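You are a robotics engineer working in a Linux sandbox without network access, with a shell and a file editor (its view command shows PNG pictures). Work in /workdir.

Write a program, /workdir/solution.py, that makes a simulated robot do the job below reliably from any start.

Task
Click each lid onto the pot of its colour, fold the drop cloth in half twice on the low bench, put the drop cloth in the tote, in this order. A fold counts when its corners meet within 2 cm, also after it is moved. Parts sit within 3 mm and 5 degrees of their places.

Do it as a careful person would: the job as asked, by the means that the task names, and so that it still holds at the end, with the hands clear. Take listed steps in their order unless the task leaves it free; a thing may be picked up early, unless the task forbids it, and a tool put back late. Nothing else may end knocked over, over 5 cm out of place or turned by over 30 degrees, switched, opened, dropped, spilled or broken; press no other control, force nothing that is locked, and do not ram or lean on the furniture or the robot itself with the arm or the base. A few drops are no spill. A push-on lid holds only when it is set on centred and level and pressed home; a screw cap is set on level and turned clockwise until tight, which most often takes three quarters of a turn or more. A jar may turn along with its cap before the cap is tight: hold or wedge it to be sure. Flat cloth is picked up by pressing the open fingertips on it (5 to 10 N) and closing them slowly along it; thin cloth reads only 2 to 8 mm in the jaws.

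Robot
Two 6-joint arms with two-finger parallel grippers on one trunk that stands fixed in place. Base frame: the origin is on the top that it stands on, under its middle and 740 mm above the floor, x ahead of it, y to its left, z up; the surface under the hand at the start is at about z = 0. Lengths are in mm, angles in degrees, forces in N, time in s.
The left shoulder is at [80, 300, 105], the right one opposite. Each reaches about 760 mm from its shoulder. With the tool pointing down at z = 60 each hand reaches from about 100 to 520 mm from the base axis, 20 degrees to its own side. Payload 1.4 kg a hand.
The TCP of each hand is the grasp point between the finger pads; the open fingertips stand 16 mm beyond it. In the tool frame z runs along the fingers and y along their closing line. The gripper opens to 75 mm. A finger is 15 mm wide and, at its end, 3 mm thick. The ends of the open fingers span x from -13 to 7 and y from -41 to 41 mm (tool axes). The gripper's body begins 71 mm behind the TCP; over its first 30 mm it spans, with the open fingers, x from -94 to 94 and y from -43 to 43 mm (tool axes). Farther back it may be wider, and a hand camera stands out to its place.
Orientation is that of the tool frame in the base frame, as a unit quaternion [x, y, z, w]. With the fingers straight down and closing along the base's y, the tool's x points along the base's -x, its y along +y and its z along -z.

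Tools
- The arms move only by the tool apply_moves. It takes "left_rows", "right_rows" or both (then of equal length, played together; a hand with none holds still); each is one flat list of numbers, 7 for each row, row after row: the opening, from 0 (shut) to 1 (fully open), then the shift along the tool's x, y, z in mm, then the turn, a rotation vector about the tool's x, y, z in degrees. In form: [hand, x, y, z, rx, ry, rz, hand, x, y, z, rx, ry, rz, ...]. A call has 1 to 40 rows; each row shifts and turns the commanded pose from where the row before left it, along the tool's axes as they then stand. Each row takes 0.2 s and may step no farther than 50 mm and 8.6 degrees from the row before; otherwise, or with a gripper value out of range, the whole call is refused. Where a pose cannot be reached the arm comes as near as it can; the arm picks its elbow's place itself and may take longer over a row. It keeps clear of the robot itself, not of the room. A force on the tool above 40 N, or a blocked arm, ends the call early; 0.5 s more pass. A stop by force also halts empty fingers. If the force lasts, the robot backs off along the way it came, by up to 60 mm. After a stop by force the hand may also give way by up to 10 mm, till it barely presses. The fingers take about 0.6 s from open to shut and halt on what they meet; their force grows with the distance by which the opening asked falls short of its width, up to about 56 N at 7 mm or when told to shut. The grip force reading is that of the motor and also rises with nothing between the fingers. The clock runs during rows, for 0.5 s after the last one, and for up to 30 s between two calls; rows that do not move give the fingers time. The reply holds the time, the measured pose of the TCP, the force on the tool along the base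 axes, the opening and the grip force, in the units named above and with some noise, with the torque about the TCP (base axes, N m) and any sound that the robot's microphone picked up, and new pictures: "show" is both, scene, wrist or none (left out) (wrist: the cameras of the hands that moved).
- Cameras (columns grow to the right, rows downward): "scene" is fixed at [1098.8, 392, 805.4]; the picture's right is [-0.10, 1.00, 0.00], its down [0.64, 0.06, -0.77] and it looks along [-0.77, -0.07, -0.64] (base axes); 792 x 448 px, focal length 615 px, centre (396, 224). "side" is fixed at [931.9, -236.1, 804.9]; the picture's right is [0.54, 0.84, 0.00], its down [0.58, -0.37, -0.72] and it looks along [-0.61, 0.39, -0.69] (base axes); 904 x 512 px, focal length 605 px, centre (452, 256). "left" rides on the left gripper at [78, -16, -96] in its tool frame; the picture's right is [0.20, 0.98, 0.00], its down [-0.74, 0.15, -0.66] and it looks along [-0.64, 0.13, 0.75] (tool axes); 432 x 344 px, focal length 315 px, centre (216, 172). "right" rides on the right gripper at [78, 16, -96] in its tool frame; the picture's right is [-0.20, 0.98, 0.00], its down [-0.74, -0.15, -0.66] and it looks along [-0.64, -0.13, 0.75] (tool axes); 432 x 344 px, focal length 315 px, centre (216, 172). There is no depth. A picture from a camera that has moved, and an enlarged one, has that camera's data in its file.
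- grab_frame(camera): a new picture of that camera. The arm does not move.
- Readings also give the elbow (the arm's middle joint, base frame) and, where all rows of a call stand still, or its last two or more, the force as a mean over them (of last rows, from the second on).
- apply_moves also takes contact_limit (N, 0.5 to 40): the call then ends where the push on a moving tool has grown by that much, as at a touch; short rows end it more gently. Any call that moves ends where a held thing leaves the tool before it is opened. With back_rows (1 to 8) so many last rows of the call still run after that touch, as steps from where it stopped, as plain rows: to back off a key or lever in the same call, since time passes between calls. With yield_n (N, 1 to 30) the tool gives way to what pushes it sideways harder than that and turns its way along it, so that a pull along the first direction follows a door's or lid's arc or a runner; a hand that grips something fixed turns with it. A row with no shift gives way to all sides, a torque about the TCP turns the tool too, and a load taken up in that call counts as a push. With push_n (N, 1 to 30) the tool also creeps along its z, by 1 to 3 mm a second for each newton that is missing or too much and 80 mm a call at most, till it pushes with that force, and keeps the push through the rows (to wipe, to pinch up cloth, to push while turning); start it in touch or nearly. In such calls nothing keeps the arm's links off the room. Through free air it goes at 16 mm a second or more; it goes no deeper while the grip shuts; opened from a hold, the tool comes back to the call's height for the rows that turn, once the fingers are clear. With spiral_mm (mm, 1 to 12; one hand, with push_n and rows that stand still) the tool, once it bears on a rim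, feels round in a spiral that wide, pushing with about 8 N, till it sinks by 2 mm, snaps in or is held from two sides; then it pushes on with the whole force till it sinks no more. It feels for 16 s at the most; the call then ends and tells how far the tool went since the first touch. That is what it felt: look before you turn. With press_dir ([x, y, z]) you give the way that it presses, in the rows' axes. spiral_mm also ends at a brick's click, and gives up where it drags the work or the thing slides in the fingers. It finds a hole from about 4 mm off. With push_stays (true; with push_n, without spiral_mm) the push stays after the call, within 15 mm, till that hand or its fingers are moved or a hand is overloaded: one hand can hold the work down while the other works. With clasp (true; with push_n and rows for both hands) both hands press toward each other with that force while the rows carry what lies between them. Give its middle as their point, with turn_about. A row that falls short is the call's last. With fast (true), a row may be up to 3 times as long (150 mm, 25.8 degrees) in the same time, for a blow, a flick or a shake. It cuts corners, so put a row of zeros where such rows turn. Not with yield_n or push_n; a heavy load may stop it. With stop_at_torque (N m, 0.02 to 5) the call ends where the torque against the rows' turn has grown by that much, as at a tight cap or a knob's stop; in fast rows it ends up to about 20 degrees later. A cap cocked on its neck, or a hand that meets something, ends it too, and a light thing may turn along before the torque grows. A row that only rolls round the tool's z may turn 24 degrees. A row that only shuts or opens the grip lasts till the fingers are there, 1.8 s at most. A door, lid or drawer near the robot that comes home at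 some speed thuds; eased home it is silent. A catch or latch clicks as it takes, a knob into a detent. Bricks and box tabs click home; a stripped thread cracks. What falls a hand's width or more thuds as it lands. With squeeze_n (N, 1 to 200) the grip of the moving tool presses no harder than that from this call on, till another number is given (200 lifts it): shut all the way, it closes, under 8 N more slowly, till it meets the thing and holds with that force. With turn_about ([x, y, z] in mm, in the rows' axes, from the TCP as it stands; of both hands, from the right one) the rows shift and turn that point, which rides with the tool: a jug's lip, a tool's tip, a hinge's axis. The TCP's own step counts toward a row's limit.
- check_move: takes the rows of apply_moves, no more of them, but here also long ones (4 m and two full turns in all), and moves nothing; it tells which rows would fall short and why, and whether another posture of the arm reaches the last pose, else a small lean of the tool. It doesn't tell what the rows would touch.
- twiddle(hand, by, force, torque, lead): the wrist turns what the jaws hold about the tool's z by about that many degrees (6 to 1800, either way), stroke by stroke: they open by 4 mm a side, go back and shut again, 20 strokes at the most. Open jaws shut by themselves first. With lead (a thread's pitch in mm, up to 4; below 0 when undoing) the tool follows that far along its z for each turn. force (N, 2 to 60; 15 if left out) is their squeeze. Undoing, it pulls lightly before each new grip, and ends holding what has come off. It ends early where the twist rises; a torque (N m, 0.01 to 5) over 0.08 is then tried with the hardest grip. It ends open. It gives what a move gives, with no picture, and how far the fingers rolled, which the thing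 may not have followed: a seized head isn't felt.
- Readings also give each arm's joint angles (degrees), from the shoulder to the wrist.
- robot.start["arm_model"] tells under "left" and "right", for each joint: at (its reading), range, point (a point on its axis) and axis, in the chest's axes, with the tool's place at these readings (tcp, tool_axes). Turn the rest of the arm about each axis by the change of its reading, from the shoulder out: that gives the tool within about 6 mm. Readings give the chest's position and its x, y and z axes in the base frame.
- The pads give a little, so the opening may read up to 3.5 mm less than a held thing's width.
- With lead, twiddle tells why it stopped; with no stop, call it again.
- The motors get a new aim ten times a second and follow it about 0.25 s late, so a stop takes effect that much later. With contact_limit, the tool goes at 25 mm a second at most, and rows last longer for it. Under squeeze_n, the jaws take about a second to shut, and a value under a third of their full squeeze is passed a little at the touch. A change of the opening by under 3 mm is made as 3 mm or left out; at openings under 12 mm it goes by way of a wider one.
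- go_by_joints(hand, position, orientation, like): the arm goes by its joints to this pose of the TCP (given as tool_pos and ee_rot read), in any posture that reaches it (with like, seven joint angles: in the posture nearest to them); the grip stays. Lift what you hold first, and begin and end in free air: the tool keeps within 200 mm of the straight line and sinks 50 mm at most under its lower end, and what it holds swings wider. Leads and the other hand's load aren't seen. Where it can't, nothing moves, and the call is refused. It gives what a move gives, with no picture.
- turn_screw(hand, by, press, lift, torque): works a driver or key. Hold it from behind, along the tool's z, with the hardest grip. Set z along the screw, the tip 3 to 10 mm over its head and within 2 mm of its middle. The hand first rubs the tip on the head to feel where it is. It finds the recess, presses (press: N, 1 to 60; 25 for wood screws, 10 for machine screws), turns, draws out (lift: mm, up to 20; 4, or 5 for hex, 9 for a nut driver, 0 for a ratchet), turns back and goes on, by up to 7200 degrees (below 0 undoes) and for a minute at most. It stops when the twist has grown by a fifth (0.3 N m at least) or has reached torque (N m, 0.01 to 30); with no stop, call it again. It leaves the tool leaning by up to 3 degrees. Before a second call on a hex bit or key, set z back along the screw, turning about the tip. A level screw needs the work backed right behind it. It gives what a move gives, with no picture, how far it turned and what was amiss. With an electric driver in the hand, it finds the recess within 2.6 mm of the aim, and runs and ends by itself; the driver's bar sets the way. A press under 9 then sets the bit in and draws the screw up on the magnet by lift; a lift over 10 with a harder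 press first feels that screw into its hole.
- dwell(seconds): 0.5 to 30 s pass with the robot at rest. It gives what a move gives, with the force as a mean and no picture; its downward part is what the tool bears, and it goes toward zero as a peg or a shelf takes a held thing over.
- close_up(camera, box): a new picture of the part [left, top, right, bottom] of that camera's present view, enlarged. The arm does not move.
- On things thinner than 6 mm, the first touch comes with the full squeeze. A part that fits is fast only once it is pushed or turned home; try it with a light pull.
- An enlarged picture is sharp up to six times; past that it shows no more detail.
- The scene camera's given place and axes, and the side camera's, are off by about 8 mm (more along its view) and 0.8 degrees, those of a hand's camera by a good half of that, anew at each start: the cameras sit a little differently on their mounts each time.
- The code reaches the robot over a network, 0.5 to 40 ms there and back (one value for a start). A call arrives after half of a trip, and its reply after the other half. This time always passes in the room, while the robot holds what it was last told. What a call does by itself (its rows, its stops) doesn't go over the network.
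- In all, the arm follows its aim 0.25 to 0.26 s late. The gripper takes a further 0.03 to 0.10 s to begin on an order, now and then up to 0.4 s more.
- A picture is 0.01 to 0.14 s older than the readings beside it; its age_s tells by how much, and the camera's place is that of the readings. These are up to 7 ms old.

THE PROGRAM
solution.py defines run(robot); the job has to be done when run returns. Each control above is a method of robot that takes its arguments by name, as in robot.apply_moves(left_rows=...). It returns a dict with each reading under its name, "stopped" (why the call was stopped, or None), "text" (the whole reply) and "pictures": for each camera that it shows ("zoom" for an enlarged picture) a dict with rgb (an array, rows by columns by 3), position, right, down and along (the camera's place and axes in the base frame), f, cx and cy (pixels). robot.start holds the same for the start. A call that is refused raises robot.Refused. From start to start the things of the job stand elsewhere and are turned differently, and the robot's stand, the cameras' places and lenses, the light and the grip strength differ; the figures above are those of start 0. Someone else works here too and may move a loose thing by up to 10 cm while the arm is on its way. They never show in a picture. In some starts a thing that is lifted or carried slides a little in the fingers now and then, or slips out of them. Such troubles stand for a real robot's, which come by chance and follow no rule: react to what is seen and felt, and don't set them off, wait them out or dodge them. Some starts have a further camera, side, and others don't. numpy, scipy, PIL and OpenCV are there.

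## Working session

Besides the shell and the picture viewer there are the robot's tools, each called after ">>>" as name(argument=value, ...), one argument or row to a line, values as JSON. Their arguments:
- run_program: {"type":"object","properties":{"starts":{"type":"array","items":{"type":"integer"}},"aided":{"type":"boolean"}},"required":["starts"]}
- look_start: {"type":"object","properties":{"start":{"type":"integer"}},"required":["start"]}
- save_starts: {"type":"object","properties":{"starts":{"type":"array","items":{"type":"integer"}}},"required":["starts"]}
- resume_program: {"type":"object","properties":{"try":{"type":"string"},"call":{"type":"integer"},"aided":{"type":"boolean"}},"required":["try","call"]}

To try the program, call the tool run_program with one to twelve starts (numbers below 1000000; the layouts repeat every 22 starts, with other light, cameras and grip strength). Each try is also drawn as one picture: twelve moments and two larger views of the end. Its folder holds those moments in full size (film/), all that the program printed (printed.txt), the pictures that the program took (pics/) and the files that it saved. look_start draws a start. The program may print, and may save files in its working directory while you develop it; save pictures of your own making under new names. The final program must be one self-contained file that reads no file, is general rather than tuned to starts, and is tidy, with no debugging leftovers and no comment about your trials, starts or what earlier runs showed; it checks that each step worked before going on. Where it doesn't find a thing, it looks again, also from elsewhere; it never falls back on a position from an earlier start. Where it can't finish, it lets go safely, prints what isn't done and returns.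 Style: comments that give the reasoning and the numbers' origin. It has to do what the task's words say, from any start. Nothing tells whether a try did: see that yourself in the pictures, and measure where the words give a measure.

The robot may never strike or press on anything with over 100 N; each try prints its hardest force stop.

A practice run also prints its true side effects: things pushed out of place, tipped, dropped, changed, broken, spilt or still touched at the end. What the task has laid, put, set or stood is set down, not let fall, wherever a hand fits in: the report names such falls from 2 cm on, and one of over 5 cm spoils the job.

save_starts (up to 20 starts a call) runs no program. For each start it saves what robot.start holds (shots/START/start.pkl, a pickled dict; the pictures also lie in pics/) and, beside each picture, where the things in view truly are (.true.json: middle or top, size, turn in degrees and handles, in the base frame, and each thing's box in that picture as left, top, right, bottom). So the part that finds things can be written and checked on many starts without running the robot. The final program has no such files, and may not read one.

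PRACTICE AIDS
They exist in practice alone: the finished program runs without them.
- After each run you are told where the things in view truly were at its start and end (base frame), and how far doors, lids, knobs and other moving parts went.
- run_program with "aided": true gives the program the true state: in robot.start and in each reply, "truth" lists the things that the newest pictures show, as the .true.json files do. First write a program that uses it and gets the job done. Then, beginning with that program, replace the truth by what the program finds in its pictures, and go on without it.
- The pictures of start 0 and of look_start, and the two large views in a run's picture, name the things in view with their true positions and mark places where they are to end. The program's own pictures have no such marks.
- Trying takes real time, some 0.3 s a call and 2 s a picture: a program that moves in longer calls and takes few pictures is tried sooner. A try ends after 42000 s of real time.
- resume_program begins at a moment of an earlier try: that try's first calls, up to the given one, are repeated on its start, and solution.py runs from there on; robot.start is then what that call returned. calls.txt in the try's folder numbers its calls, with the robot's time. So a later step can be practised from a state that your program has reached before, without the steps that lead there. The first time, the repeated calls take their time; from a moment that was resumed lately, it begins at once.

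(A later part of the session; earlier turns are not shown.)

```bash
cd /workdir; cat src/e_lids.py; sed -n 1,400p src/d_survey.py
```

```text
# ----------------------------------------------------------------------------
# The lids
# ----------------------------------------------------------------------------

LID_JAW = 64.0  # 7 mm of air on each side of a lid, and still clear of its neighbours
RIM = BOARD_TOP + Pot.HEIGHT
SINK = 7.0  # a centred lid drops this far over the rim; the snap is one more mm


def lid_grip(foot, axes, yaw, lean):
    """Fingertip place and tool axes that hold a lid by its wall, the tips 2 mm above its
    foot. The pads' middle line slants 15 degrees to the tool."""
    ahead = 5 * np.tan(np.asarray(lean) - 15 * DEG)[..., None]
    return foot + (along(yaw) * ahead + 2 * UP) @ axes.T, axes @ tool_axes(yaw, lean)


class HeldLid(Lid):
    """A lid in the fingers; grip is its foot and its axes in the tool's frame."""

    def __init__(self, lid, arm):
        super().__init__(lid.colour, lid.place, [1.5, 1.5, 1.5, 2 * DEG, 2 * DEG, 1e-4])
        place, tool = arm.pose
        # Shutting centres the lid between the pads.
        self.grip = (lid.place - place) @ tool * [1, 0, 1], tool.T @ lid.axes

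    def ride(self, shot):
        axis = shot.tool @ self.grip[1][:, 2]
        tilt = unit(np.cross(UP, axis)) * np.arccos(np.clip(axis[2], -1, 1))
        self.pose.expected[:] = self.pose.value[:] = np.r_[shot.tcp + shot.tool @ self.grip[0], tilt]

    def measure(self, shot):
        """Takes the grip from the picture, since the lid may have slid. False if it is gone."""
        for reach in (6, 16):
            self.ride(shot)
            self.pose.give[:5] = np.repeat([reach / 4, reach / 3 * DEG], [3, 2])
            if quality(lock_on(shot, [self], [self.pose], reach)) > 0.5:
                self.grip = (self.place - shot.tcp) @ shot.tool, shot.tool.T @ self.axes
                return True
        return False

    def level_at(self, foot, yaw):
        """The hand's pose that holds the lid level, with its foot there."""
        tool = self.grip[1].T
        tool = turn(2, yaw + np.pi / 2 - heading(tool[:, 1])) @ tool
        return foot - tool @ self.grip[0], tool


class LidFitter(Surveyor):
    def look_closely(self, arm, held=None):
        """A picture that ties the arm to the pots and lids right where it is."""
        shot = self.hand_shot(arm)
        shot.play.value[:] = arm.local
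        shot.update()
        if held:
            held.ride(shot)
        if self.align(shot, 10, [held] if held else []):
            arm.local = shot.play.value.copy()
        return shot

    def plan_lid(self, lid, pot, tried):
        """The arm, the lean and the two yaws with the most room at the lid and at the pot."""
        yaws = np.arange(-180, 180, 10) * DEG
        best = None
        for arm, lean in itertools.product(self.arms, np.arange(-20, 61, 5) * DEG):
            costs = []
            for foot, axes, ignore in ((lid.place, lid.axes, [lid]),
                                       (at_height(pot.place, RIM - SINK), np.eye(3), [lid, pot])):
                tip, tool = lid_grip(foot, axes, yaws, lean + 0 * yaws)
                q = np.array([arm.for_tip(tip + up * UP, tool) for up in (0, 45, 75 - foot[2])])
                room = arm.room_in_joints(q).min(0) / DEG
                gap = self.clearance(arm, q[:2], LID_JAW, ignore, touch=4).min(0)
                cost = np.maximum(12 - room, 0) + np.maximum(10 - gap, 0)
                cost += 2 * np.abs(q[0, :, 4]) + 1.5 * np.abs(q[0, :, 5])
                costs.append(np.where((room > 2.5) & (gap > 1), cost, np.inf))
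            # A retry takes the lid another way.
            for tried_arm, tried_lean, tried_yaw in tried:
                costs[0] += 15 * (tried_arm is arm and abs(tried_lean - lean) < 8 * DEG) * (
                    np.abs(yaws - tried_yaw) < 25 * DEG)
            total = costs[0][:, None] + costs[1] + np.abs(yaws[:, None] - yaws)
            pick, place = np.unravel_index(total.argmin(), total.shape)
            cost = total.min() + abs(lean / DEG - 5) / 4 + norm(self.board - arm.base) / 15
            if np.isfinite(cost) and (best is None or cost < best[0]):
                best = cost, arm, lean, yaws[pick], yaws[place]
        if best is None:
            raise Trouble(f"the {lid.colour} lid lies out of reach")
        return best[1:]

    def pick_lid(self, arm, lid, yaw, lean):
        self.set_jaws({arm: LID_JAW})
        tip, tool = lid_grip(lid.place, lid.axes, yaw, lean)
        self.travel(arm, arm.for_tip(tip + 45 * lid.axes[:, 2], tool))
        earlier = [s for s in self.sightings if s.body is lid]
        for above in (18, 0):
            shot = self.look_closely(arm)
            seen = match_all(shot, [lid], 4, self.bodies)
            adjust(earlier + seen, [lid.pose])
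            note('lid seen', quality(seen), lid.place, lid.pose.value[3:5] / DEG)
            if quality(seen) < 0.4:
                raise Trouble(f"the {lid.colour} lid is not where it was")
            tip, tool = lid_grip(lid.place, lid.axes, yaw, lean)
            self.straight(arm, tip + above * lid.axes[:, 2] - tool @ TIP, tool, speed=45)
        self.settle(arm, tip, 2.5)
        held = HeldLid(lid, arm)
        self.set_jaws({arm: 0}, 5)
        self.wait(arm, 1)
        note('grip', arm.opening, arm.tip - tip)
        if not 43 < arm.opening < 53:
            raise Trouble(f"the fingers missed the {lid.colour} lid")
        return held

    def off_pot(self, arm, held, pot):
        """Looks, and gives the way from the lid's foot to the middle of the pot's rim."""
        shot = self.look_closely(arm, held)
        if arm.opening < 40 or not held.measure(shot):
            raise Trouble(f"the {held.colour} lid has slipped out")
        # The pot as this very picture shows it: what errors remain then cancel out.
        seen = Pot(pot.colour, pot.place, [0.5, 0.5, 0.2, 1e-4, 1e-4, 1e-4])
        others = [body for body in self.bodies if body is not pot] + [held]
        sightings = trace([shot], seen, others, 3)
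        if sightings and sightings[0].visible > 20 and quality(sightings) < 0.3:
            raise Trouble(f"the {held.colour} pot is not where it was")
        note('off pot', at_height(seen.place, RIM) - held.place, 'tilt', held.axes[:2, 2] / DEG, 'grip', held.grip[0])
        return at_height(seen.place, RIM) - held.place

    def dip(self, arm, depth):
        """Lowers the hand by the shoulder alone. That arc is nearly upright, and no other
        joint stirs in its friction."""
        step = depth / -arm.jacobian(arm.q, arm.tip)[2, 1]
        lead = np.sign(depth) * arm.friction(arm.q)[1]
        aim = arm.aim + np.eye(6)[1] * (step + lead - arm.lead[1])
        arm.lead[1] = lead
        self.send({arm: np.linspace(arm.aim, aim, 6)[1:]})

    def set_lid_on(self, arm, held, pot, yaw):
        """Centres the lid just above the rim and lets it down, till it drops over the rim."""
        for _ in range(5):
            for _ in range(6):
                shift = self.off_pot(arm, held, pot) + 3.5 * UP
                tilt = norm(held.axes[:2, 2])
                if tilt > 3.2 * DEG or norm(shift) > 7:
                    self.straight(arm, *held.level_at(held.place + shift + UP, yaw), speed=30)
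                elif norm(shift[:2]) > 0.9 or abs(shift[2]) > 2.5:
                    self.settle(arm, arm.tip + shift * [1, 1, abs(shift[2]) > 1.5], 0.6)
                else:
                    break
            self.dip(arm, 3.5 - shift[2] + SINK + 6)
            if self.off_pot(arm, held, pot)[2] > SINK / 2:
                return
            self.dip(arm, -SINK - 7)
        raise Trouble(f"the {held.colour} lid does not go over the rim")

    def press_home(self, arm, most):
        """Presses ever harder till the snap is heard."""
        rest, self.sounds = arm.aim, ""
        for force in range(6, most + 1, 4):
            if not self.bear(arm, -force * UP, rest):
                return "snap" in self.sounds
            if "snap" in self.sounds:
                break
        note('pressed', force, self.reply[arm.name + '_force'], self.sounds)
        self.bear(arm, 0 * UP, rest)
        return "snap" in self.sounds

    def lid_on_pot(self, arm, pot):
        """The lid as seen on its pot, or None if it does not sit there, centred and level."""
        lid = Lid(pot.colour, at_height(pot.place, RIM - SINK), [2, 2, 2, 3 * DEG, 3 * DEG, 1e-4])
        shot = self.look_closely(arm, None)
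        sure = quality(lock_on(shot, [lid], [lid.pose], 6))
        off = lid.place - at_height(pot.place, RIM - SINK)
        note('on pot', sure, off, lid.pose.value[3:5] / DEG)
        sits = norm(off[:2]) < 3 and abs(off[2]) < 3 and norm(lid.axes[:2, 2]) < 5 * DEG
        return lid if sure > 0.5 and sits else None

    def press_with_fingertips(self, arm, lid):
        """A push on the lid's middle levels it, which the rigid grip may have kept it from."""
        self.set_jaws({arm: 0}, 4)
        top, tool = lid.place + Lid.HEIGHT * UP, arm.pose[1]
        self.straight(arm, top + 6 * UP - tool @ TIP, speed=40)
        self.settle(arm, top + 4 * UP, 1.5)
        self.dip(arm, 10)
        snapped = self.press_home(arm, 34)
        self.dip(arm, -28)
        self.set_jaws({arm: LID_JAW}, 3)
        return snapped

    def fit_lid(self, colour, tried):
        if colour not in self.lids or colour not in self.pots:
            raise Trouble(f"the {colour} lid or its pot is not in sight")
        lid, pot = self.lids[colour], self.pots[colour]
        arm, lean, yaw, pot_yaw = self.plan_lid(lid, pot, tried)
        tried.append((arm, lean, yaw))
        note(colour, arm.name, lean / DEG, yaw / DEG, pot_yaw / DEG)
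        self.park(square_round(self.board, 160, 40, 20), [self.other(arm)])
        try:
            held = self.pick_lid(arm, lid, yaw, lean)
            del self.lids[colour]
            self.things = self.bodies
            self.carry_lid(arm, held, lid, pot, pot_yaw)
            snapped = self.press_home(arm, 26)
        finally:
            self.set_jaws({arm: LID_JAW}, 3)
            self.dip(arm, -np.clip(85 - arm.tip[2], 5, 70))
        lid = self.lid_on_pot(arm, pot)
        for _ in range(2):
            if lid and not snapped:
                snapped = self.press_with_fingertips(arm, lid)
                lid = self.lid_on_pot(arm, pot)
        if not snapped:
            raise Trouble(f"the {colour} lid has not snapped on")
        self.capped[colour] = lid or Lid(colour, at_height(pot.place, RIM - SINK), Lid.GIVE)
        self.things = self.bodies

    def carry_lid(self, arm, held, lid, pot, yaw):
        """Brings the lid onto its pot; if that fails, back down where it came from."""
        start = arm.pose
        above = RIM + 16
        lift = max(above + 25 * norm(lid.axes[:2, 2]) - lid.place[2], 12)
        raised = start[0] + lift * UP, start[1]

        def move(*poses):
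            lines = [pose_line(a, b) for a, b in zip((arm.pose, *poses), poses)]
            self.follow({arm: np.vstack([arm.inverse(*line) for line in lines])}, 90)

        try:
            move(raised, held.level_at(at_height(pot.place, above), yaw))
            self.set_lid_on(arm, held, pot, yaw)
        except Trouble:
            if arm.opening > 40:
                move((arm.pose[0] + 12 * UP, arm.pose[1]), raised, start)
            raise

    def fit_lids(self):
        """Gives what could not be done."""
        undone = []
        for colour in sorted(HUES, key=lambda c: norm(self.pots[c].place) if c in self.pots else 0):
            tried = []
            for tries_left in range(5, -1, -1):
                try:
                    self.fit_lid(colour, tried)
                    break
                except Trouble as trouble:
                    note('trouble:', trouble)
                    if not tries_left:
                        undone.append(str(trouble))
                    self.look_again(min(self.arms, key=lambda arm: norm(arm.base - self.board)))
        return undone


# ----------------------------------------------------------------------------
# The survey: finding pots, lids and tote, and calibrating on them
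# ----------------------------------------------------------------------------

# Where things may stand: the part of the low bench that an arm can reach.
BENCH_X, BENCH_Y = np.arange(60, 760, 6.0), np.arange(-900, 1000, 6.0)
FINGER_END = np.array([4.7, 1.7, 15.5])  # a finger's outermost point; y from its pad


class Clutter:
    """Stands for whatever has not been found yet; a crumpled cloth is the highest."""

    @staticmethod
    def distance(points):
        return points[..., 2] - 100


class Fingers:
    """The hand as a body in its own picture: it rides on the joints with the camera."""

    def __init__(self, shot):
        self.shot = shot

    @property
    def place(self):
        return self.shot.tcp

    @property
    def axes(self):
        return self.shot.tool

    @property
    def twists(self):
        twists = {unknown: twist.copy() for unknown, twist in self.shot.twists.items()}
        twists[self.shot.arm.errors][:, 12:18] = 0  # the mount moves the camera alone
        return twists


def sight_fingers(shots):
    """Finds the fingertips, which tie the camera to the hand. Over several pictures only
    the black fingers stay dark."""
    shot = shots[0]
    bright = np.percentile([s.rgb.max(2) for s in shots], 70, axis=0).astype(np.float32)
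    points, pixels = [], []
    for side in (-1, 1):
        end = FINGER_END * [1, side, 1] + [0, side * shot.opening / 2, 0]
        root = end - [6, -3 * side, 25]
        guess, behind = shot.pixel(shot.tcp + np.array([end, root]) @ shot.tool.T)
        corner = np.round(guess).astype(int) - 35
        window = cv2.resize(bright[corner[1]:corner[1] + 80, corner[0]:corner[0] + 70], None,
                            fx=4, fy=4)
        dark = window < np.percentile(window, [8, 70]).mean()
        labels = cv2.connectedComponents(dark.astype(np.uint8))[1]
        if dark[-1].any():
            finger = labels == np.bincount(labels[-1][dark[-1]]).argmax()
            inside = (np.argwhere(finger)[:, ::-1] + 0.5) / 4 - 0.5 + corner
            ahead = inside @ unit(guess - behind)
            points.append(end)
            pixels.append(inside[ahead > ahead.max() - 3].mean(0))
    return [Sighting.of_points(shot, Fingers(shot), np.array(points), np.array(pixels), 0.6)
            ] if points else []


def densest(shots, colours, size):
    """The place on the bench round which the pictures show most of all these colours."""
    x, y = grid(BENCH_X, BENCH_Y)
    places = np.c_[x, y, 0 * x + 30]
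    total = 0
    for shot in shots:
        maps = [cv2.GaussianBlur(shot.sample(shot.scores[c], places).reshape(len(BENCH_X), -1) ** 2,
                                 (0, 0), size / 6, borderType=cv2.BORDER_CONSTANT) for c in colours]
        total = total + np.prod(maps, 0) ** (1 / len(colours))
    return at_height(places[total.argmax()], 0)


def square_round(centre, half, step, z):
    x, y = grid(*[np.arange(-half, half + 1, step)] * 2)
    return at_height(centre + np.c_[x, y, x], z)


def quality(sightings):
    """The share of a body's visible outline that lies on an edge of its colour."""
    fitting = visible = 0
    for sighting in sightings:
        tolerance = max(1.2, 1.0 / sighting.shot.mm_per_pixel(sighting.body.place))
        fitting += (np.abs(sighting.misfit()[0]) * sighting.noise < tolerance).sum()
        visible += sighting.visible
    return fitting / max(visible, 20)


def trace(shots, body, known, reach):
    """Fits one body to these pictures, ever more narrowly. Gives the last sightings."""
    for reach in np.geomspace(reach, 1.5, 4):
        seen = [s for s in (match_outline(shot, body, known, reach) for shot in shots) if s]
        adjust([s for s in seen if s.share > 0.3], [body.pose], 2)
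    return seen


def seek(shots, colour, kind, places, known):
    """The likeliest pot or lid of this colour at one of these places, and how sure it is."""
    fit, views = 0.0, 0.0
    for shot in shots:
        taken = shot.hidden.copy()
        for body in known:
            if body.colour == colour:
                parts = body.outline((shot.place - body.place) @ body.axes)
                rim = body.place + np.vstack([part[0] for part in parts]) @ body.axes.T
                pixels = np.clip(shot.pixel(rim), -9000, 9000).astype(np.int32)
                cv2.fillConvexPoly(taken, cv2.convexHull(pixels), 1)
        middles = places + 0.7 * kind.HEIGHT * UP
        free = shot.shows(middles) & (shot.sample(taken, middles) == 0)
        fit, views = fit + free * pattern_fit(shot, colour, kind, places), views + free
    fit /= np.maximum(views, max(1, len(shots) / 3))
    best = None, 0.0
    for _ in range(3):
        place, peak = places[fit.argmax()], fit.max()
        if peak < 0.25:
            break
        body = kind(colour, place, kind.GIVE)
        sure = quality(trace(shots, body, known, 8))
        best = max(best, (body, sure * min(1, peak + 0.45)), key=lambda pair: pair[1])
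        fit[norm(places - place) < 30] = 0
    return best


def seek_tote(shot, around):
    places = square_round(around, 150, 10, 0)
    yaws = np.arange(-90, 90, 6) * DEG
    fits = np.array([pattern_fit(shot, "blue", Tote, places, yaw) for yaw in yaws])
    yaw, place = np.unravel_index(fits.argmax(), fits.shape)
    tote = Tote("blue", places[place], Tote.GIVE, yaws[yaw])
    sightings = lock_on(shot, [tote], [tote.pose], 22)
    share = sightings[0].share if sightings else 0
    return tote, share * min(1, fits.max() + 0.3)


class Surveyor(Mover):
    def __init__(self, robot):
        super().__init__(robot)
        pictures = robot.start["pictures"]
        self.cameras = {name: Unknown(np.repeat([7, 12, 0.6 * DEG], [2, 1, 3]))
                        for name in ("scene", "side") if name in pictures}
        self.wide = {name: FixedShot(pictures[name], errors, ())
                     for name, errors in self.cameras.items()}
        self.mounts = {arm: HandShot(pictures[arm.name], arm, self.other(arm)) for arm in self.arms}
        self.pots, self.lids, self.capped, self.tote = {}, {}, {}, None
        self.board, self.lid_side = None, np.zeros(3)  # about its middle; from pots to lids
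        self.sightings = []

    @property
    def bodies(self):
        return [*self.pots.values(), *self.lids.values(), *self.capped.values(),
                *([self.tote] if self.tote else [])]

    # -- taking pictures ------------------------------------------------------

    def fixed_shots(self, points=None):
        """A picture from each fixed camera, enlarged to these points if any are given."""
        shots = []
        for name, wide in self.wide.items():
            if points is None:
                picture = self.robot.grab_frame(camera=name)["pictures"][name]
            else:
                wide.update()
                pixels = wide.pixel(points)
                low, high = np.maximum(pixels.min(0), 0), np.minimum(pixels.max(0), wide.size)
                if np.any(high - low < 20):
                    continue
                box = [int(v) for v in (*low, *high)]
                picture = self.robot.close_up(camera=name, box=box)["pictures"]["zoom"]
            shots.append(FixedShot(picture, wide.errors, self.arms))
        return shots

    def hand_shot(self, arm):
        """A row at rest lets the arm settle, and gives picture and readings together."""
        self.take(self.robot.apply_moves(**{arm.name + "_rows": [arm.grip] + [0.0] * 6},
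                                         show="wrist"))
        return HandShot(self.reply["pictures"][arm.name], arm, self.other(arm))

    def blocked(self, arm, q, points):
        """The share of the fixed cameras' lines of sight to the points that the arm cuts."""
        centres, radii = arm.bulk(q)
        centres, radii = centres[..., radii > 12, None, :], radii[radii > 12, None]
        cut = []
        for wide in self.wide.values():
            rays = unit(points - wide.place)
            miss = norm(np.cross(centres - wide.place, rays))
            cut.append((miss < radii + 20).any(-2).mean(-1))
        return np.mean(cut, 0)

    def park(self, points, arms=None):
        """Draws the arms in, out of the fixed cameras' way to these points."""
        for arm in arms or self.arms:
            yaws, postures = grid(np.arange(0, 121, 15) * arm.side, np.arange(3))
            bends = np.array([[-32, 12, -10], [-12, -8, -10], [15, -20, -10]])[postures]
            q = arm.true_angles(np.c_[yaws, bends, 0 * yaws, 0 * yaws] * DEG)
            q = np.vstack([arm.q, q[self.is_free(arm, q)]])
            cost = self.blocked(arm, q, points) + 0.012 * norm(q - arm.q)
            cost += (arm.forward(q)[0][:, 2] < 135) | (q[:, 0] * arm.side < -5 * DEG)
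            for k in np.argsort(cost)[:12]:
                if k == 0:
                    break
                path = self.route(arm, q[k])
                if path is not None and self.follow({arm: path}, 260):
                    break

    # -- calibration ----------------------------------------------------------

    def refit(self, rounds=3):
        unknowns = {u: None for s in self.sightings for u in (*s.shot.twists, *s.body.twists)}
        if unknowns:
            adjust(self.sightings, list(unknowns), rounds)

    def align(self, shot, reach, others=()):
        """Lays a new picture on the known things, from up to so many mm off. Gives the
        sightings that fit, and leaves the shot's own pose there."""
        own = shot.play if isinstance(shot, HandShot) else shot.errors
        give, before = own.give, own.value.copy()
        if isinstance(shot, HandShot):
            own.give = np.full(6, max(reach / 25, 0.3) * DEG)
        if reach > 14:
            scale = min(shot.mm_per_pixel(body.place) for body in self.bodies)
            adjust(rough_shift(shot, self.bodies, min(reach / scale, 75)), [own])
        found = lock_on(shot, self.bodies, [own], min(reach, 14), others)
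        own.give = give
        found = [s for s in found if s.share > 0.5]
        if sum(len(s.points) for s in found) < 25:
            own.value[:] = before
            shot.update()
            return []
        return found

    def discover(self, shots, around, span=260):
        """Adds the missing pots and lids that these pictures show."""
        for colour in [colour for colour in HUES if colour not in self.capped]:
            kinds = {kind: known for kind, known in ((Pot, self.pots), (Lid, self.lids))
                     if colour not in known}
            while kinds:
                body, sure = max((seek(shots, colour, kind, square_round(around, span, 5, z),
                                       self.bodies) for kind in kinds for z in kind.LEVELS),
                                 key=lambda pair: pair[1] - 0.002 * abs(pair[0].place[2] - BOARD_TOP)
                                 if pair[0] else 0)
                if sure < 0.6:
                    break
                kinds.pop(type(body))[colour] = body

    def add_shot(self, shot, reach, around):
        found = self.align(shot, reach) if self.bodies else []
        if found or not self.pots:
            self.discover([shot], around)
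            found = [s for s in match_all(shot, self.bodies, 3) if s.share > 0.5]
        self.sightings += found
        self.refit()
        return bool(found)

    def viewpoints(self, arm, targets, count):
        """Postures, as unlike each other as can be, whose camera looks at a target from
        free air. The fingers leave the picture's upper third free."""
        random = np.random.default_rng(len(self.sightings))
        q = random.uniform([-110, -25, -55, -60, -40, -100], [110, 70, 45, -6, 40, 100],
                           (30000, 6)) * DEG
        place, tool = arm.forward(q)
        shot = self.mounts[arm]
        eye = place + tool @ shot.mount[0]
        sight = tool @ (shot.ray(shot.size * [0.5, 0.24]) @ shot.tool)
        chosen = []
        for target in targets:
            way = target - eye
            good = ((unit(way) * sight).sum(1) > np.cos(9 * DEG)) & (place[:, 2] < 300)
            good = np.flatnonzero(good & (way[:, 2] < -0.35 * norm(way)))
            good = good[np.argsort(norm(way[good]))][:250]
            good = good[self.is_free(arm, q[good], 30)]
            if len(good):
                chosen.append(q[good])
        result = [chosen[0][0]] if chosen else []
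        for k in range(1, count if chosen else 0):
            options = chosen[k % len(chosen)]
            apart = norm((options[:, None] - np.array(result)) * [1, 2, 2, 2, 1.5, 0.8]).min(1)
            result.append(options[apart.argmax()])
        return result

    def calibrate(self, arm, board):
        targets = [board + 20 * UP] + ([self.tote.place + 30 * UP] if self.tote else [])
        targets.sort(key=lambda target: norm(target - arm.base))
        targets = [target for target in targets if norm(target - arm.base) < 1200]
        views = self.viewpoints(arm, targets, 10)
        shots = []
        while views:
            # The nearest target first, while the errors are still large; then the shortest way.
            q = views.pop(int(np.argmin([norm(v - arm.q) for v in views])) if shots else 0)
            path = self.route(arm, q)
            if path is None or not self.follow({arm: path}, 260):
                continue
            shot = self.hand_shot(arm)
            if self.add_shot(shot, 70 if len(shots) < 2 else 35, board):
                shots.append(shot)
        if len(shots) < 4:
            raise Trouble(f"the {arm.name} hand's camera finds too little to calibrate on")
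        self.sightings += sight_fingers(shots)
        arm.blur = 2.0

    def rematch(self, shots):
        """Matches the pictures anew, now that they fit together."""
        self.sightings = [s for s in self.sightings
                          if isinstance(s.body, Fingers) or s.shot not in shots]
        for shot in shots:
            self.sightings += [s for s in match_all(shot, self.bodies, 3) if s.share > 0.5]
        self.refit()

    def find_lids(self, shots):
        """One picture cannot tell a lid's height, so they are sought again in all together."""
        self.sightings = [s for s in self.sightings if s.body not in self.lids.values()]
        self.lids = {}
        near = sorted(shots, key=lambda shot: shot.mm_per_pixel(self.board))
        self.discover([shot for shot in near if shot.shows(self.board, -150)][:10], self.board, 320)
        self.rematch(shots)
        for lid in self.lids.values():
            lid.settle()
        self.rematch(shots)
        self.things = self.bodies

    def survey(self):
        self.things = [Clutter]
        x, y = grid(np.arange(200, 651, 75), np.arange(-600, 851, 75))
        self.park(np.c_[x, y, 0 * x])
        shots = self.fixed_shots()
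        board = densest(shots, ("red", "yellow", "green"), 110)
        tote = densest(shots, ("blue",), 90)
        self.park(np.vstack([square_round(board, 160, 40, 20), square_round(tote, 150, 100, 30)]))

        shots = self.fixed_shots(box_corners(board + 30 * UP, [260, 220, 30]))
        for shot in sorted(shots, key=lambda s: s.mm_per_pixel(board) / s.axes[2, 2] ** 2):
            self.add_shot(shot, 45, board)
        if self.pots:
            board = at_height(np.mean([body.place for body in self.bodies], 0), 0)
        self.board = board
        shots = self.fixed_shots(box_corners(tote + 30 * UP, [280, 260, 30]))
        found, sure = max((seek_tote(shot, tote) for shot in shots), key=lambda pair: pair[1],
                          default=(None, 0))
        if sure > 0.5:
            self.tote = found
            for shot in shots:
                for reach in (20, 10, 4):
                    seen = match_all(shot, [found], reach)
                    adjust(self.sightings + seen, [found.pose, *self.cameras.values()], 2)
                self.sightings += seen

        for arm in sorted(self.arms, key=lambda arm: norm(arm.base - board)):
            self.calibrate(arm, board)
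            self.park(square_round(board, 160, 40, 20), [arm])
        self.find_lids(list({s.shot: None for s in self.sightings}))
        if self.pots and self.lids:
            self.lid_side = unit(np.median([lid.place for lid in self.lids.values()], 0)
                                 - np.mean([pot.place for pot in self.pots.values()], 0))

    @property
    def board_pose(self):
        """The board's middle and yaw. The pots stand in a row along it, 36 mm off its middle,
        and the lids lie on the other side."""
        places = at_height([pot.place for pot in self.pots.values()] or [self.board], 0)
        if len(places) < len(HUES):
            return self.board, 0.0
        row = np.linalg.svd(places - places.mean(0))[2][0]
        across = np.cross(UP, row)
        return places.mean(0) + 36 * np.sign(across @ self.lid_side) * across, heading(row)

    def look_again(self, arm):
        """Finds pots and loose lids anew, with the fixed cameras and from four sides with
        this arm's. What the older pictures told of the cameras and arms is kept."""
        self.things = [Clutter]
        self.park(square_round(self.board, 200, 40, 20))
        shots = self.fixed_shots(box_corners(self.board + 30 * UP, [320, 280, 30]))
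        for q in self.viewpoints(arm, [self.board], 4):
            path = self.route(arm, q)
            if path is not None and self.follow({arm: path}, 260):
                shots.append(self.hand_shot(arm))
        self.pots = {}  # the old ones stay in the old pictures; the board may have shifted since
        for colour, lid in self.capped.items():
            self.capped[colour] = Lid(colour, lid.place, [20, 20, 1, DEG, DEG, 1e-4])
            trace(shots, self.capped[colour], [], 12)
        self.find_lids(shots)
```

```bash
cd /workdir; cat dev/ks.py dev/nt.sh dev/zh.py dev/zf.py dev/pinches.py | head -120; grep -h "##" runs/044_start{2,4,6,19}/notes.txt | sed -E 's/\[\[.*\]\]//' | cut -c1-150 | head -120
```

```text
"""ks.py RUN regex cols [width]: kept shots whose 'name tag H|F' matches; fixed ones cropped round the cloth"""
from kept import *
import re
cols=int(sys.argv[3]);W=int(sys.argv[4]) if len(sys.argv)>4 else 1700//cols
ims=[]
for s in shots(sys.argv[1]):
    t='%s %s %s'%(s.name,s.tag,'H' if s.hand else 'F')
    if not re.search(sys.argv[2],t): continue
    im=s.rgb
    if not s.hand and s.corners is not None:
        P=np.vstack([s.corners,[s.middle],2*np.array(s.middle)-s.corners]);u=s.pixel(P);c=(u.min(0)+u.max(0))/2;h=max(np.ptp(u[:,0])/2,np.ptp(u[:,1])/2/.8)+90/s.mm_per_pixel(P.mean(0));k=W/2/h
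        im=cv2.warpAffine(im,np.array([[k,0,W/2-k*c[0]],[0,k,W*.4-k*c[1]]]),(W,int(W*.8)),flags=cv2.INTER_CUBIC)
    else: im=cv2.resize(im,(W,int(W*im.shape[0]/im.shape[1])),interpolation=cv2.INTER_AREA)[:int(W*.8)].copy()
    ims.append(label(im,t[4:-2]))
print(len(ims));sheet(ims,cols,'/workdir/view/a.png')
# nt.sh RUN regex
for d in /workdir/runs/$1*; do echo "== ${d##*/}"; grep -E "$2" $d/notes.txt | cut -c1-${3:-230}; done
"""zh.py RUN regex cols [half]: zoom of fixed shots on the highest / held corners"""
from kept import *
import re
cols=int(sys.argv[3]);half=float(sys.argv[4]) if len(sys.argv)>4 else 90;W=1680//cols
ims=[]
for s in shots(sys.argv[1]):
    t='%s %s'%(s.name,s.tag)
    if s.hand or s.corners is None or not re.search(sys.argv[2],t): continue
    C=np.array(s.corners,float)
    for k in sorted(np.argsort(-C[:,2])[:2],key=lambda k:C[k,1]):
        c=s.pixel(C[k]-[0,0,25])
        if not (0<c[0]<s.rgb.shape[1] and 5<c[1]<s.rgb.shape[0]): continue
        z=W/2/(half/s.mm_per_pixel(C[k]))
        im=cv2.warpAffine(s.rgb,np.array([[z,0,W/2-z*c[0]],[0,z,W/2-z*c[1]]]),(W,W),flags=cv2.INTER_CUBIC)
        ims.append(label(im,t[4:]+' c%d'%k))
print(len(ims));sheet(ims,cols,'/workdir/view/a.png')
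"""zf.py RUN regex cols [half px]: hand shots zoomed on the fingertips, true corners drawn"""
from kept import *
import re
cols=int(sys.argv[3]);half=float(sys.argv[4]) if len(sys.argv)>4 else 70;W=1680//cols
ims=[]
for s in shots(sys.argv[1]):
    t='%s %s'%(s.name,s.tag)
    if not s.hand or not re.search(sys.argv[2],t): continue
    c=np.array([216,110]);z=W/2/half
    im=cv2.warpAffine(s.rgb,np.array([[z,0,W/2-z*c[0]],[0,z,W/2-z*c[1]]]),(W,W),flags=cv2.INTER_CUBIC)
    if s.corners is not None:
      u=s.pixel(np.array(s.corners,float))
      for j in range(4):
        p=tuple(map(int,np.clip((u[j]-c)*z+W/2,-99,999)));cv2.circle(im,p,3,(255,0,0),1);cv2.putText(im,str(j),(p[0]+4,p[1]),0,.4,(255,0,0),1)
    ims.append(label(im,t[4:]))
print(len(ims));sheet(ims,cols,'/workdir/view/a.png')
"""pinches.py RUN [cols]: the close picture before each pinch, with the true corners and the grip's reading"""
from kept import *
import re
ims=[];cols=int(sys.argv[2]) if len(sys.argv)>2 else 8;W=1900//cols
S=shots(sys.argv[1])
for f in sorted(glob.glob('/workdir/runs/'+sys.argv[1]+'*/notes.txt')):
    run=f.split('/')[-2].replace('_start','/');L=open(f).read().split('\n')
    for i,l in enumerate(L):
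        if ': pinch ' not in l: continue
        call=int(l.split(':')[0]);s=[s for s in S if s.name==run+':%d'%call][-1]
        shut=[k for k in L[i+1:i+5] if ': shut' in k]
        im=s.rgb.copy()
        if s.corners is not None:
            for k,c in enumerate(s.corners):
                if (c-s.place)@s.axes[2]>20:
                    u=s.pixel(c).astype(int);cv2.circle(im,tuple(map(int,u)),4,(255,0,0),1);cv2.putText(im,str(k),(int(u[0])+4,int(u[1])),0,.5,(255,0,0),1)
        im=cv2.resize(im,(W,int(W*im.shape[0]/im.shape[1])),interpolation=cv2.INTER_AREA)
        ims.append(label(im,s.name[4:]+' '+l.split()[2][0]+' '+(shut[0].split()[-2] if shut else '-')))
print(len(ims));sheet(ims,cols,'/workdir/view/a.png')
80: ## end t=151  sides [118 127 110 215] [('r', 0, 22, 3.7, 'r')]
98: ## tail 238 t=187  sides [205 105  77 222] [('l', 2, 24, 1.7, 'r'), ('r', 0, 19, 3.4, 'r')]
116: ## span 480 t=220  sides [215 377 324 261] [('l', 2, 21, 2.0, 'r'), ('r', 0, 24, 3.4, 'r')]
119: ## hang t=226  sides [216 397 338 276] [('l', 2, 24, 2.0, 'r'), ('r', 0, 21, 3.4, 'r')]
123: ## flaps t=231  sides [172 380 311 228] [('l', 2, 25, 2.0, 'r'), ('r', 0, 21, 3.4, 'r')]
146: ## span 330 t=273  sides [296 396 286 448] [('l', 2, 21, 2.0, 'r'), ('r', 3, 23, 2.0, 'F')]
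149: ## hang t=278  sides [344 398 291 445] [('l', 2, 22, 2.0, 'r'), ('r', 3, 23, 2.0, 'F')]
153: ## flaps t=284  sides [327 197 305 242] [('l', 2, 29, 2.0, 'r'), ('r', 3, 21, 2.0, 'F')]
185: ## span 585 t=338  sides [285 414 256 391] [('l', 2, 15, 1.7, 'r'), ('r', 0, 24, 2.0, 'F')]
188: ## hang t=343  sides [321 380 268 381] [('l', 2, 31, 1.7, 'r'), ('r', 0, 20, 2.0, 'F')]
192: ## flaps t=348  sides [282 319 127 397] [('l', 2, 27, 1.7, 'r'), ('r', 0, 19, 2.0, 'F')]
218: ## span 326 t=394  sides [289 472 339 411] [('l', 1, 10, 2.0, 'F'), ('r', 0, 23, 2.0, 'F')]
221: ## hang t=398  sides [304 480 276 420] [('l', 1, 11, 2.0, 'F'), ('r', 0, 21, 2.0, 'F')]
226: ## half t=402  sides [319 394 305 270] [('l', 1, 12, 2.0, 'F'), ('r', 0, 19, 2.0, 'F')]
244: ## hang t=430  sides [300 481 285 420] [('l', 1, 10, 2.0, 'F'), ('r', 0, 20, 2.0, 'F')]
249: ## half t=434  sides [318 388 282 262] [('l', 1, 11, 2.0, 'F'), ('r', 0, 18, 2.0, 'F')]
272: ## span 325 t=472  sides [284 473 275 412] [('l', 1, 6, 2.0, 'N'), ('r', 0, 19, 2.0, 'N')]
275: ## hang t=477  sides [302 288 320 292] [('l', 1, 11, 2.0, 'N'), ('r', 0, 15, 2.0, 'N')]
279: ## flaps t=481  sides [292 130 320 251] [('l', 1, 13, 2.0, 'N'), ('r', 0, 15, 2.0, 'N')]
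295: ## trouble t=498  sides [342 129 321 259] [('l', 1, 13, 2.0, 'N')]
315: ## tail 450 t=534  sides [344 361 288 426] [('l', 1, 8, 2.0, 'N'), ('r', 3, 7, 2.0, 'r')]
327: ## span 584 t=557  sides [332 484 303 434] [('l', 1, 7, 2.0, 'N'), ('r', 3, 10, 1.7, 'r')]
330: ## hang t=562  sides [350 492 309 447] [('l', 1, 9, 2.0, 'N'), ('r', 3, 9, 1.7, 'r')]
334: ## flaps t=566  sides [305 451 285 408] [('l', 1, 11, 2.0, 'N'), ('r', 3, 7, 1.7, 'r')]
358: ## span 332 t=609  sides [295 495 200 388] [('l', 1, 6, 2.0, 'N'), ('r', 0, 21, 2.4, 'F')]
361: ## hang t=613  sides [312 496 215 392] [('l', 1, 7, 2.0, 'N'), ('r', 0, 20, 2.4, 'F')]
365: ## flaps t=620  sides [321 374 340 213] [('l', 1, 11, 2.0, 'N'), ('r', 0, 18, 2.4, 'F')]
381: ## trouble t=637  sides [334 379 341 236] [('l', 1, 10, 2.0, 'N')]
403: ## tail 450 t=676  sides [341 387 148 293] [('l', 1, 6, 2.0, 'N'), ('r', 3, 45, 2.7, 'r')]
415: ## span 552 t=698  sides [328 492 191 399] [('l', 1, 6, 2.0, 'N'), ('r', 3, 69, 2.7, 'r')]
418: ## hang t=703  sides [329 486 160 340] [('l', 1, 8, 2.0, 'N'), ('r', 3, 70, 2.7, 'r')]
422: ## flaps t=708  sides [282 475 144 313] [('l', 1, 8, 2.0, 'N'), ('r', 3, 72, 2.7, 'r')]
443: ## trouble t=745  sides [269 242 154 379] [('l', 0, 313, 1.0, 'N'), ('r', 0, 27, 2.7, 'N')]
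484: ## end t=810  sides [79 99 85 32] [('r', 3, 64, 4.4, 'r')]
503: ## tail 297 t=850  sides [ 30 219 135 308] [('l', 0, 21, 4.4, 'N'), ('r', 3, 45, 4.4, 'r')]
515: ## span 405 t=874  sides [ 32 301 113 357] [('l', 0, 18, 4.1, 'N'), ('r', 3, 30, 3.7, 'r')]
518: ## hang t=878  sides [ 40 328 122 372] [('l', 0, 22, 4.1, 'N'), ('r', 3, 22, 3.7, 'r')]
522: ## flaps t=883  sides [ 35 302 105 365] [('l', 0, 15, 4.1, 'N'), ('r', 3, 23, 3.7, 'r')]
541: ## trouble t=904  sides [ 36 301 110 358] [('l', 0, 16, 4.1, 'N')]
74: ## end t=130  sides [115 143 179 175] [('l', 2, 19, 1.7, 'N')]
92: ## tail 408 t=164  sides [105 383 328 223] [('l', 2, 21, 1.4, 'N'), ('r', 0, 9, 4.1, 'r')]
104: ## span 506 t=188  sides [108 432 288 397] [('l', 2, 24, 1.4, 'N'), ('r', 0, 7, 4.1, 'r')]
107: ## hang t=193  sides [129 442 323 438] [('l', 2, 20, 1.4, 'N'), ('r', 0, 11, 4.1, 'r')]
111: ## flaps t=198  sides [123 435 243 403] [('l', 2, 21, 1.4, 'N'), ('r', 0, 10, 4.1, 'r')]
144: ## span 417 t=255  sides [119 336 286 371] [('l', 3, 17, 2.0, 'N'), ('r', 0, 7, 4.1, 'r')]
147: ## hang t=260  sides [134 264 288 373] [('l', 3, 15, 2.0, 'N'), ('r', 0, 12, 4.1, 'r')]
151: ## flaps t=266  sides [129 292  63 381] [('l', 3, 17, 2.0, 'N'), ('r', 0, 11, 4.1, 'r')]
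167: ## trouble t=282  sides [122 301  43 398] [('r', 0, 10, 4.1, 'r')]
204: ## end t=333  sides [113 282  43 387] [('l', 0, 10, 6.1, 'r')]
223: ## tail 240 t=371  sides [ 89 314  65 282] [('l', 0, 15, 5.4, 'r'), ('r', 2, 16, 2.4, 'N')]
239: ## span 436 t=400  sides [ 59 431 272 335] [('l', 0, 19, 5.1, 'r'), ('r', 2, 9, 2.4, 'N')]
242: ## hang t=405  sides [ 82 453 312 389] [('l', 0, 17, 5.1, 'r'), ('r', 2, 12, 2.4, 'N')]
246: ## flaps t=410  sides [ 78 458 298 333] [('l', 0, 18, 5.1, 'r'), ('r', 2, 13, 2.4, 'N')]
262: ## trouble t=426  sides [ 68 470 299 340] [('r', 2, 13, 2.4, 'N')]
279: ## tail 393 t=458  sides [176 355 258 244] [('l', 0, 67, 2.4, 'r'), ('r', 2, 10, 2.0, 'N')]
292: ## span 524 t=484  sides [119 441 277 416] [('l', 0, 82, 2.4, 'r'), ('r', 2, 10, 2.0, 'N')]
295: ## hang t=488  sides [118 479 313 384] [('l', 0, 87, 2.4, 'r'), ('r', 2, 13, 2.0, 'N')]
299: ## flaps t=494  sides [ 30 457 280 298] [('l', 0, 80, 2.4, 'r'), ('r', 2, 12, 2.0, 'N')]
321: ## span 298 t=531  sides [233 402 254 432] [('l', 3, 21, 2.0, 'F'), ('r', 2, 10, 2.0, 'N')]
324: ## hang t=535  sides [284 401 291 432] [('l', 3, 20, 2.0, 'F'), ('r', 2, 8, 2.0, 'N')]
328: ## flaps t=541  sides [322 265 299 192] [('l', 3, 18, 2.0, 'F'), ('r', 2, 13, 2.0, 'N')]
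361: ## span 591 t=598  sides [263 440 253 402] [('l', 0, 22, 2.0, 'F'), ('r', 2, 10, 2.0, 'N')]
364: ## hang t=602  sides [301 434 269 388] [('l', 0, 21, 2.0, 'F'), ('r', 2, 9, 2.0, 'N')]
368: ## flaps t=607  sides [269 364 190 380] [('l', 0, 21, 2.0, 'F'), ('r', 2, 12, 2.0, 'N')]
391: ## span 300 t=647  sides [263 424 330 400] [('l', 0, 22, 2.0, 'F'), ('r', 1, 18, 2.0, 'F')]
394: ## hang t=652  sides [280 421 336 409] [('l', 0, 22, 2.0, 'F'), ('r', 1, 23, 2.0, 'F')]
399: ## half t=656  sides [320 331 338 278] [('l', 0, 15, 2.0, 'F'), ('r', 1, 20, 2.0, 'F')]
417: ## hang t=684  sides [281 422 335 409] [('l', 0, 23, 2.0, 'F'), ('r', 1, 23, 2.0, 'F')]
422: ## half t=688  sides [320 300 338 291] [('l', 0, 17, 2.0, 'F'), ('r', 1, 20, 2.0, 'F')]
444: ## span 301 t=724  sides [245 425 328 408] [('l', 0, 21, 2.0, 'N'), ('r', 1, 17, 2.0, 'F')]
447: ## hang t=728  sides [273 421 339 406] [('l', 0, 22, 2.0, 'N'), ('r', 1, 22, 2.0, 'F')]
451: ## flaps t=734  sides [274 264 331 162] [('l', 0, 20, 2.0, 'N'), ('r', 1, 20, 2.0, 'F')]
485: ## span 576 t=791  sides [254 403 297 399] [('l', 0, 19, 2.0, 'N'), ('r', 2, 24, 2.0, 'F')]
488: ## hang t=795  sides [271 459 344 416] [('l', 0, 20, 2.0, 'N'), ('r', 2, 23, 2.0, 'F')]
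492: ## flaps t=800  sides [201 408 307 386] [('l', 0, 19, 2.0, 'N'), ('r', 2, 24, 2.0, 'F')]
514: ## span 304 t=840  sides [330 431 268 440] [('l', 3, 13, 2.0, 'F'), ('r', 2, 24, 2.0, 'F')]
517: ## hang t=844  sides [327 428 301 443] [('l', 3, 11, 2.0, 'F'), ('r', 2, 21, 2.0, 'F')]
522: ## half t=848  sides [338 325 314 366] [('l', 3, 8, 2.0, 'F'), ('r', 2, 26, 2.0, 'F')]
540: ## hang t=876  sides [339 422 302 444] [('l', 3, 10, 2.0, 'F'), ('r', 2, 20, 2.0, 'F')]
545: ## half t=880  sides [327 302 314 364] [('l', 3, 8, 2.0, 'F'), ('r', 2, 24, 2.0, 'F')]
567: ## span 308 t=918  sides [328 433 277 442] [('l', 3, 12, 2.0, 'F'), ('r', 2, 21, 2.0, 'N')]
570: ## hang t=923  sides [327 423 307 440] [('l', 3, 10, 2.0, 'F'), ('r', 2, 21, 2.0, 'N')]
574: ## flaps t=929  sides [320 275 309 228] [('l', 3, 9, 2.0, 'F'), ('r', 2, 23, 2.0, 'N')]
602: ## span 587 t=978  sides [242 447 277 389] [('l', 0, 22, 2.0, 'F'), ('r', 2, 23, 2.0, 'N')]
605: ## hang t=983  sides [276 452 299 377] [('l', 0, 20, 2.0, 'F'), ('r', 2, 25, 2.0, 'N')]
609: ## flaps t=988  sides [264 306 222 348] [('l', 0, 20, 2.0, 'F'), ('r', 2, 24, 2.0, 'N')]
625: ## trouble t=1005  sides [261 272 194 345] [('l', 0, 21, 2.0, 'F')]
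79: ## end t=134  sides [127 126 201 221] [('r', 2, 33, 2.2, 'r')]
98: ## tail 438 t=172  sides [219 344 249 365] [('l', 0, 20, 2.5, 'N'), ('r', 2, 31, 2.2, 'r')]
111: ## span 556 t=196  sides [292 376 216 444] [('l', 0, 27, 2.5, 'N'), ('r', 2, 29, 2.2, 'r')]
114: ## hang t=201  sides [335 391 227 474] [('l', 0, 23, 2.2, 'N'), ('r', 2, 30, 2.2, 'r')]
118: ## flaps t=206  sides [284 360 190 421] [('l', 0, 24, 2.2, 'N'), ('r', 2, 32, 2.2, 'r')]
141: ## span 296 t=251  sides [267 416 332 419] [('l', 0, 27, 2.2, 'N'), ('r', 1, 12, 2.5, 'F')]
144: ## hang t=255  sides [294 419 353 419] [('l', 0, 27, 2.2, 'N'), ('r', 1, 12, 2.5, 'F')]
148: ## flaps t=262  sides [303 225 336 299] [('l', 0, 25, 2.2, 'N'), ('r', 1, 19, 2.5, 'F')]
168: ## trouble t=294  sides [295 396 272 411] [('l', 0, 27, 2.2, 'N'), ('r', 2, 25, 2.0, 'F')]
189: ## tail 429 t=337  sides [249 366 294 252] [('l', 0, 17, 2.5, 'r'), ('r', 2, 27, 2.0, 'F')]
203: ## span 573 t=363  sides [270 406 281 421] [('l', 0, 15, 2.2, 'r'), ('r', 2, 23, 2.0, 'F')]
206: ## hang t=368  sides [278 437 305 419] [('l', 0, 17, 2.2, 'r'), ('r', 2, 27, 2.0, 'F')]
210: ## flaps t=373  sides [215 365 269 335] [('l', 0, 12, 2.2, 'r'), ('r', 2, 27, 2.0, 'F')]
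226: ## trouble t=389  sides [229 326 270 322] [('r', 2, 27, 2.0, 'F')]
246: ## tail 417 t=430  sides [183 371 303 234] [('l', 0, 6, 3.2, 'r'), ('r', 2, 25, 2.0, 'F')]
259: ## span 556 t=454  sides [292 407 277 425] [('l', 0, 11, 3.0, 'r'), ('r', 2, 23, 2.0, 'F')]
262: ## hang t=458  sides [300 427 281 425] [('l', 0, 9, 3.0, 'r'), ('r', 2, 26, 2.0, 'F')]
266: ## flaps t=464  sides [271 388 255 402] [('l', 0, 8, 3.0, 'r'), ('r', 2, 26, 2.0, 'F')]
289: ## span 328 t=504  sides [321 423 279 473] [('l', 3, 11, 1.0, 'F'), ('r', 2, 24, 2.0, 'F')]
292: ## hang t=508  sides [295 429 296 480] [('l', 3, 12, 1.0, 'F'), ('r', 2, 25, 2.0, 'F')]
297: ## half t=512  sides [339 298 313 384] [('l', 3, 6, 1.0, 'F'), ('r', 2, 24, 2.0, 'F')]
315: ## hang t=539  sides [199 423 290 485] [('l', 3, 11, 1.0, 'F'), ('r', 2, 25, 2.0, 'F')]
320: ## half t=543  sides [326 320 311 380] [('l', 3, 8, 1.0, 'F'), ('r', 2, 25, 2.0, 'F')]
338: ## trouble t=565  sides [311 411 299 181] [('l', 2, 261, 0.0, 'N'), ('r', 2, 25, 2.0, 'N')]
376: ## end t=619  sides [255 169  60  80] [('r', 0, 30, 2.8, 'r')]
395: ## tail 442 t=656  sides [298 334 119 329] [('l', 2, 19, 2.2, 'N'), ('r', 0, 32, 2.5, 'r')]
408: ## span 567 t=680  sides [254 429 274 359] [('l', 2, 18, 2.2, 'N'), ('r', 0, 26, 2.5, 'r')]
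411: ## hang t=685  sides [280 478 328 384] [('l', 2, 20, 2.2, 'N'), ('r', 0, 28, 2.5, 'r')]
415: ## flaps t=690  sides [183 449 290 313] [('l', 2, 19, 2.2, 'N'), ('r', 0, 32, 2.5, 'r')]
438: ## span 296 t=729  sides [250 404 254 445] [('l', 2, 18, 2.0, 'N'), ('r', 3, 16, 1.8, 'F')]
441: ## hang t=734  sides [282 403 277 446] [('l', 2, 17, 2.2, 'N'), ('r', 3, 12, 1.8, 'F')]
445: ## flaps t=741  sides [260 174 306 379] [('l', 2, 15, 2.2, 'N'), ('r', 3, 20, 1.8, 'F')]
461: ## trouble t=759  sides [260 173 295 349] [('l', 2, 15, 2.2, 'N')]
```

```bash
cd /workdir; cat runs/049_start4/notes.txt | cut -c1-220; cat runs/052_start4/printed.txt | tail -30
```

```text
0:    ! 839.70 None ['taken']
0: frame [230.  105.9   0. ] -30.00 cost 19.44
0: carry {'right': array([162.8, 159.6, 469. ]), 'left': array([314.9, 423. , 469. ])} gap 96.32 clear [35, 126]
3: ## hang t=844 [[331, 453, 22], [186, 141, 19], [158, 147, 452], [305, 414, 464]] sides [344 433 305 444] [('l', 3, 11, 2.0, 'F'), ('r', 2, 21, 2.0, 'F')]
3: carry {'right': array([459.8, -11.9, 204.5]), 'left': array([611.9, 251.5, 204.5])} gap 95.99 clear [33, 120]
4: look back right 14.38 0.74 150 20 -25
6: look back left 33.75 0.00 60 0 35
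8: ## half t=852 [[374, 399, 1], [227, 79, 1], [462, -14, 231], [602, 251, 213]] sides [352 341 300 344] [('l', 3, 8, 2.0, 'F'), ('r', 2, 24, 2.0, 'F')]
8: fit 18.97 1 [220.3 106.1   0. ] [0. 0. 0.] -26.00
8: laid [ -8.5 -31.5] [-4.6 -5.4] sags [30. 30.]
8: carry {'right': array([352.5,  56.1, 112.6]), 'left': array([485.8, 329.5, 112.6])} gap 106.35 clear [145, 151]
9: carry {'right': array([270.9,  95.8,  38. ]), 'left': array([404.3, 369.2,  38. ])} gap 98.35 clear [80, 63]
11: lower right [220.3 106.1   0. ] [Corner([227.7  77.1] in 24 angle 91 straight 1.00 hems [9.7 9.4])]
12: lower left [365.  402.7   0. ] []
12: carry {'right': array([253. , 104.6,  30. ]), 'left': array([386.3, 378. ,  30. ])} gap 96.78 clear [72, 54]
14: lower right [220.3 106.1   0. ] [Corner([226.8  77.3] in 23 angle 89 straight 1.00 hems [9.8 8.9])]
15: lower left [365.  402.7   0. ] [Corner([369.3 400.6] in -68 angle 90 straight 1.00 hems [ 7.5 11.7])]
15: carry {'right': array([243.2,  96.6,  15. ]), 'left': array([375.8, 388.2,  15. ])} gap 99.99 clear [57, 39]
19: placed right [1.9 3.9 1.9] yaw off -8.62
23: placed left [-2.3 -1.  -0.2] yaw off -5.23
26: ## placed t=878 [[370, 401, 2], [224, 82, 2], [235, 102, 31], [374, 391, 19]] sides [350  36 320  20] [('l', 3, 7, 2.0, 'F'), ('r', 2, 19, 2.0, 'F')]
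27: carry {'left': array([387.1, 403.7,  45. ]), 'right': array([236.1,  80.8,  45. ])} gap 131.07 clear [42, 52]
30: ## folded t=880 [[370, 401, 1], [223, 77, 2], [217, 89, 12], [376, 392, 3]] sides [355  16 342  11] []
31: top 3.07 1.41 -6.00
31: gap right 26.38 top at [229.4 103.5   1. ] lower [226.8  77.3   1. ]
32: top 10.55 10.55 0.00
32: gap left 17.00 top at [361.3 415.6   1. ] lower [369.3 400.6   1. ]
32: carry {'left': array([382.4, 404.9, 110. ]), 'right': array([230.3,  76.8, 110. ])} gap 120.58 clear [58, 58]
37: corners right [442.8 -17.9   0. ] [Corner([434.2 -17.1] in 110 angle 94 straight 1.00 hems [-0.4 -3.9])]
40: close [Corner([429.  -17.3] in 110 angle 91 straight 1.00 hems [ 4.1 -1.4])]
40: pinch right Corner([429.  -17.3] in 110 angle 91 straight 1.00 hems [ 4.1 -1.4]) yaw 79.66 lean 10.00
43: pressed [-1.  -3.   1.3] [-1.6, -2.0, 9.1] level 0.57
45: shut [-7.6 -2.6  3.1] 3.10 48.00
48: corners left [226.8  77.3   0. ] [Corner([236.   61.8] in 33 angle 107 straight 0.43 hems [ 3.4 -1.6])]
51: corners left [273.4  95.4   0. ] [Corner([234.5  61.4] in 33 angle 106 straight 0.36 hems [ 3.8 -0.8]), Corner([228.   80.9] in 8 angle 107 straight 0.21 hems [-0.5  3.4])]
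saved twice after own call 55
```

```bash
cd /workdir/dev; python3 zf.py 049_start4 ':(1[1-9]|2[0-9]|3[0-2]) ' 4 90
```

```text
8
```

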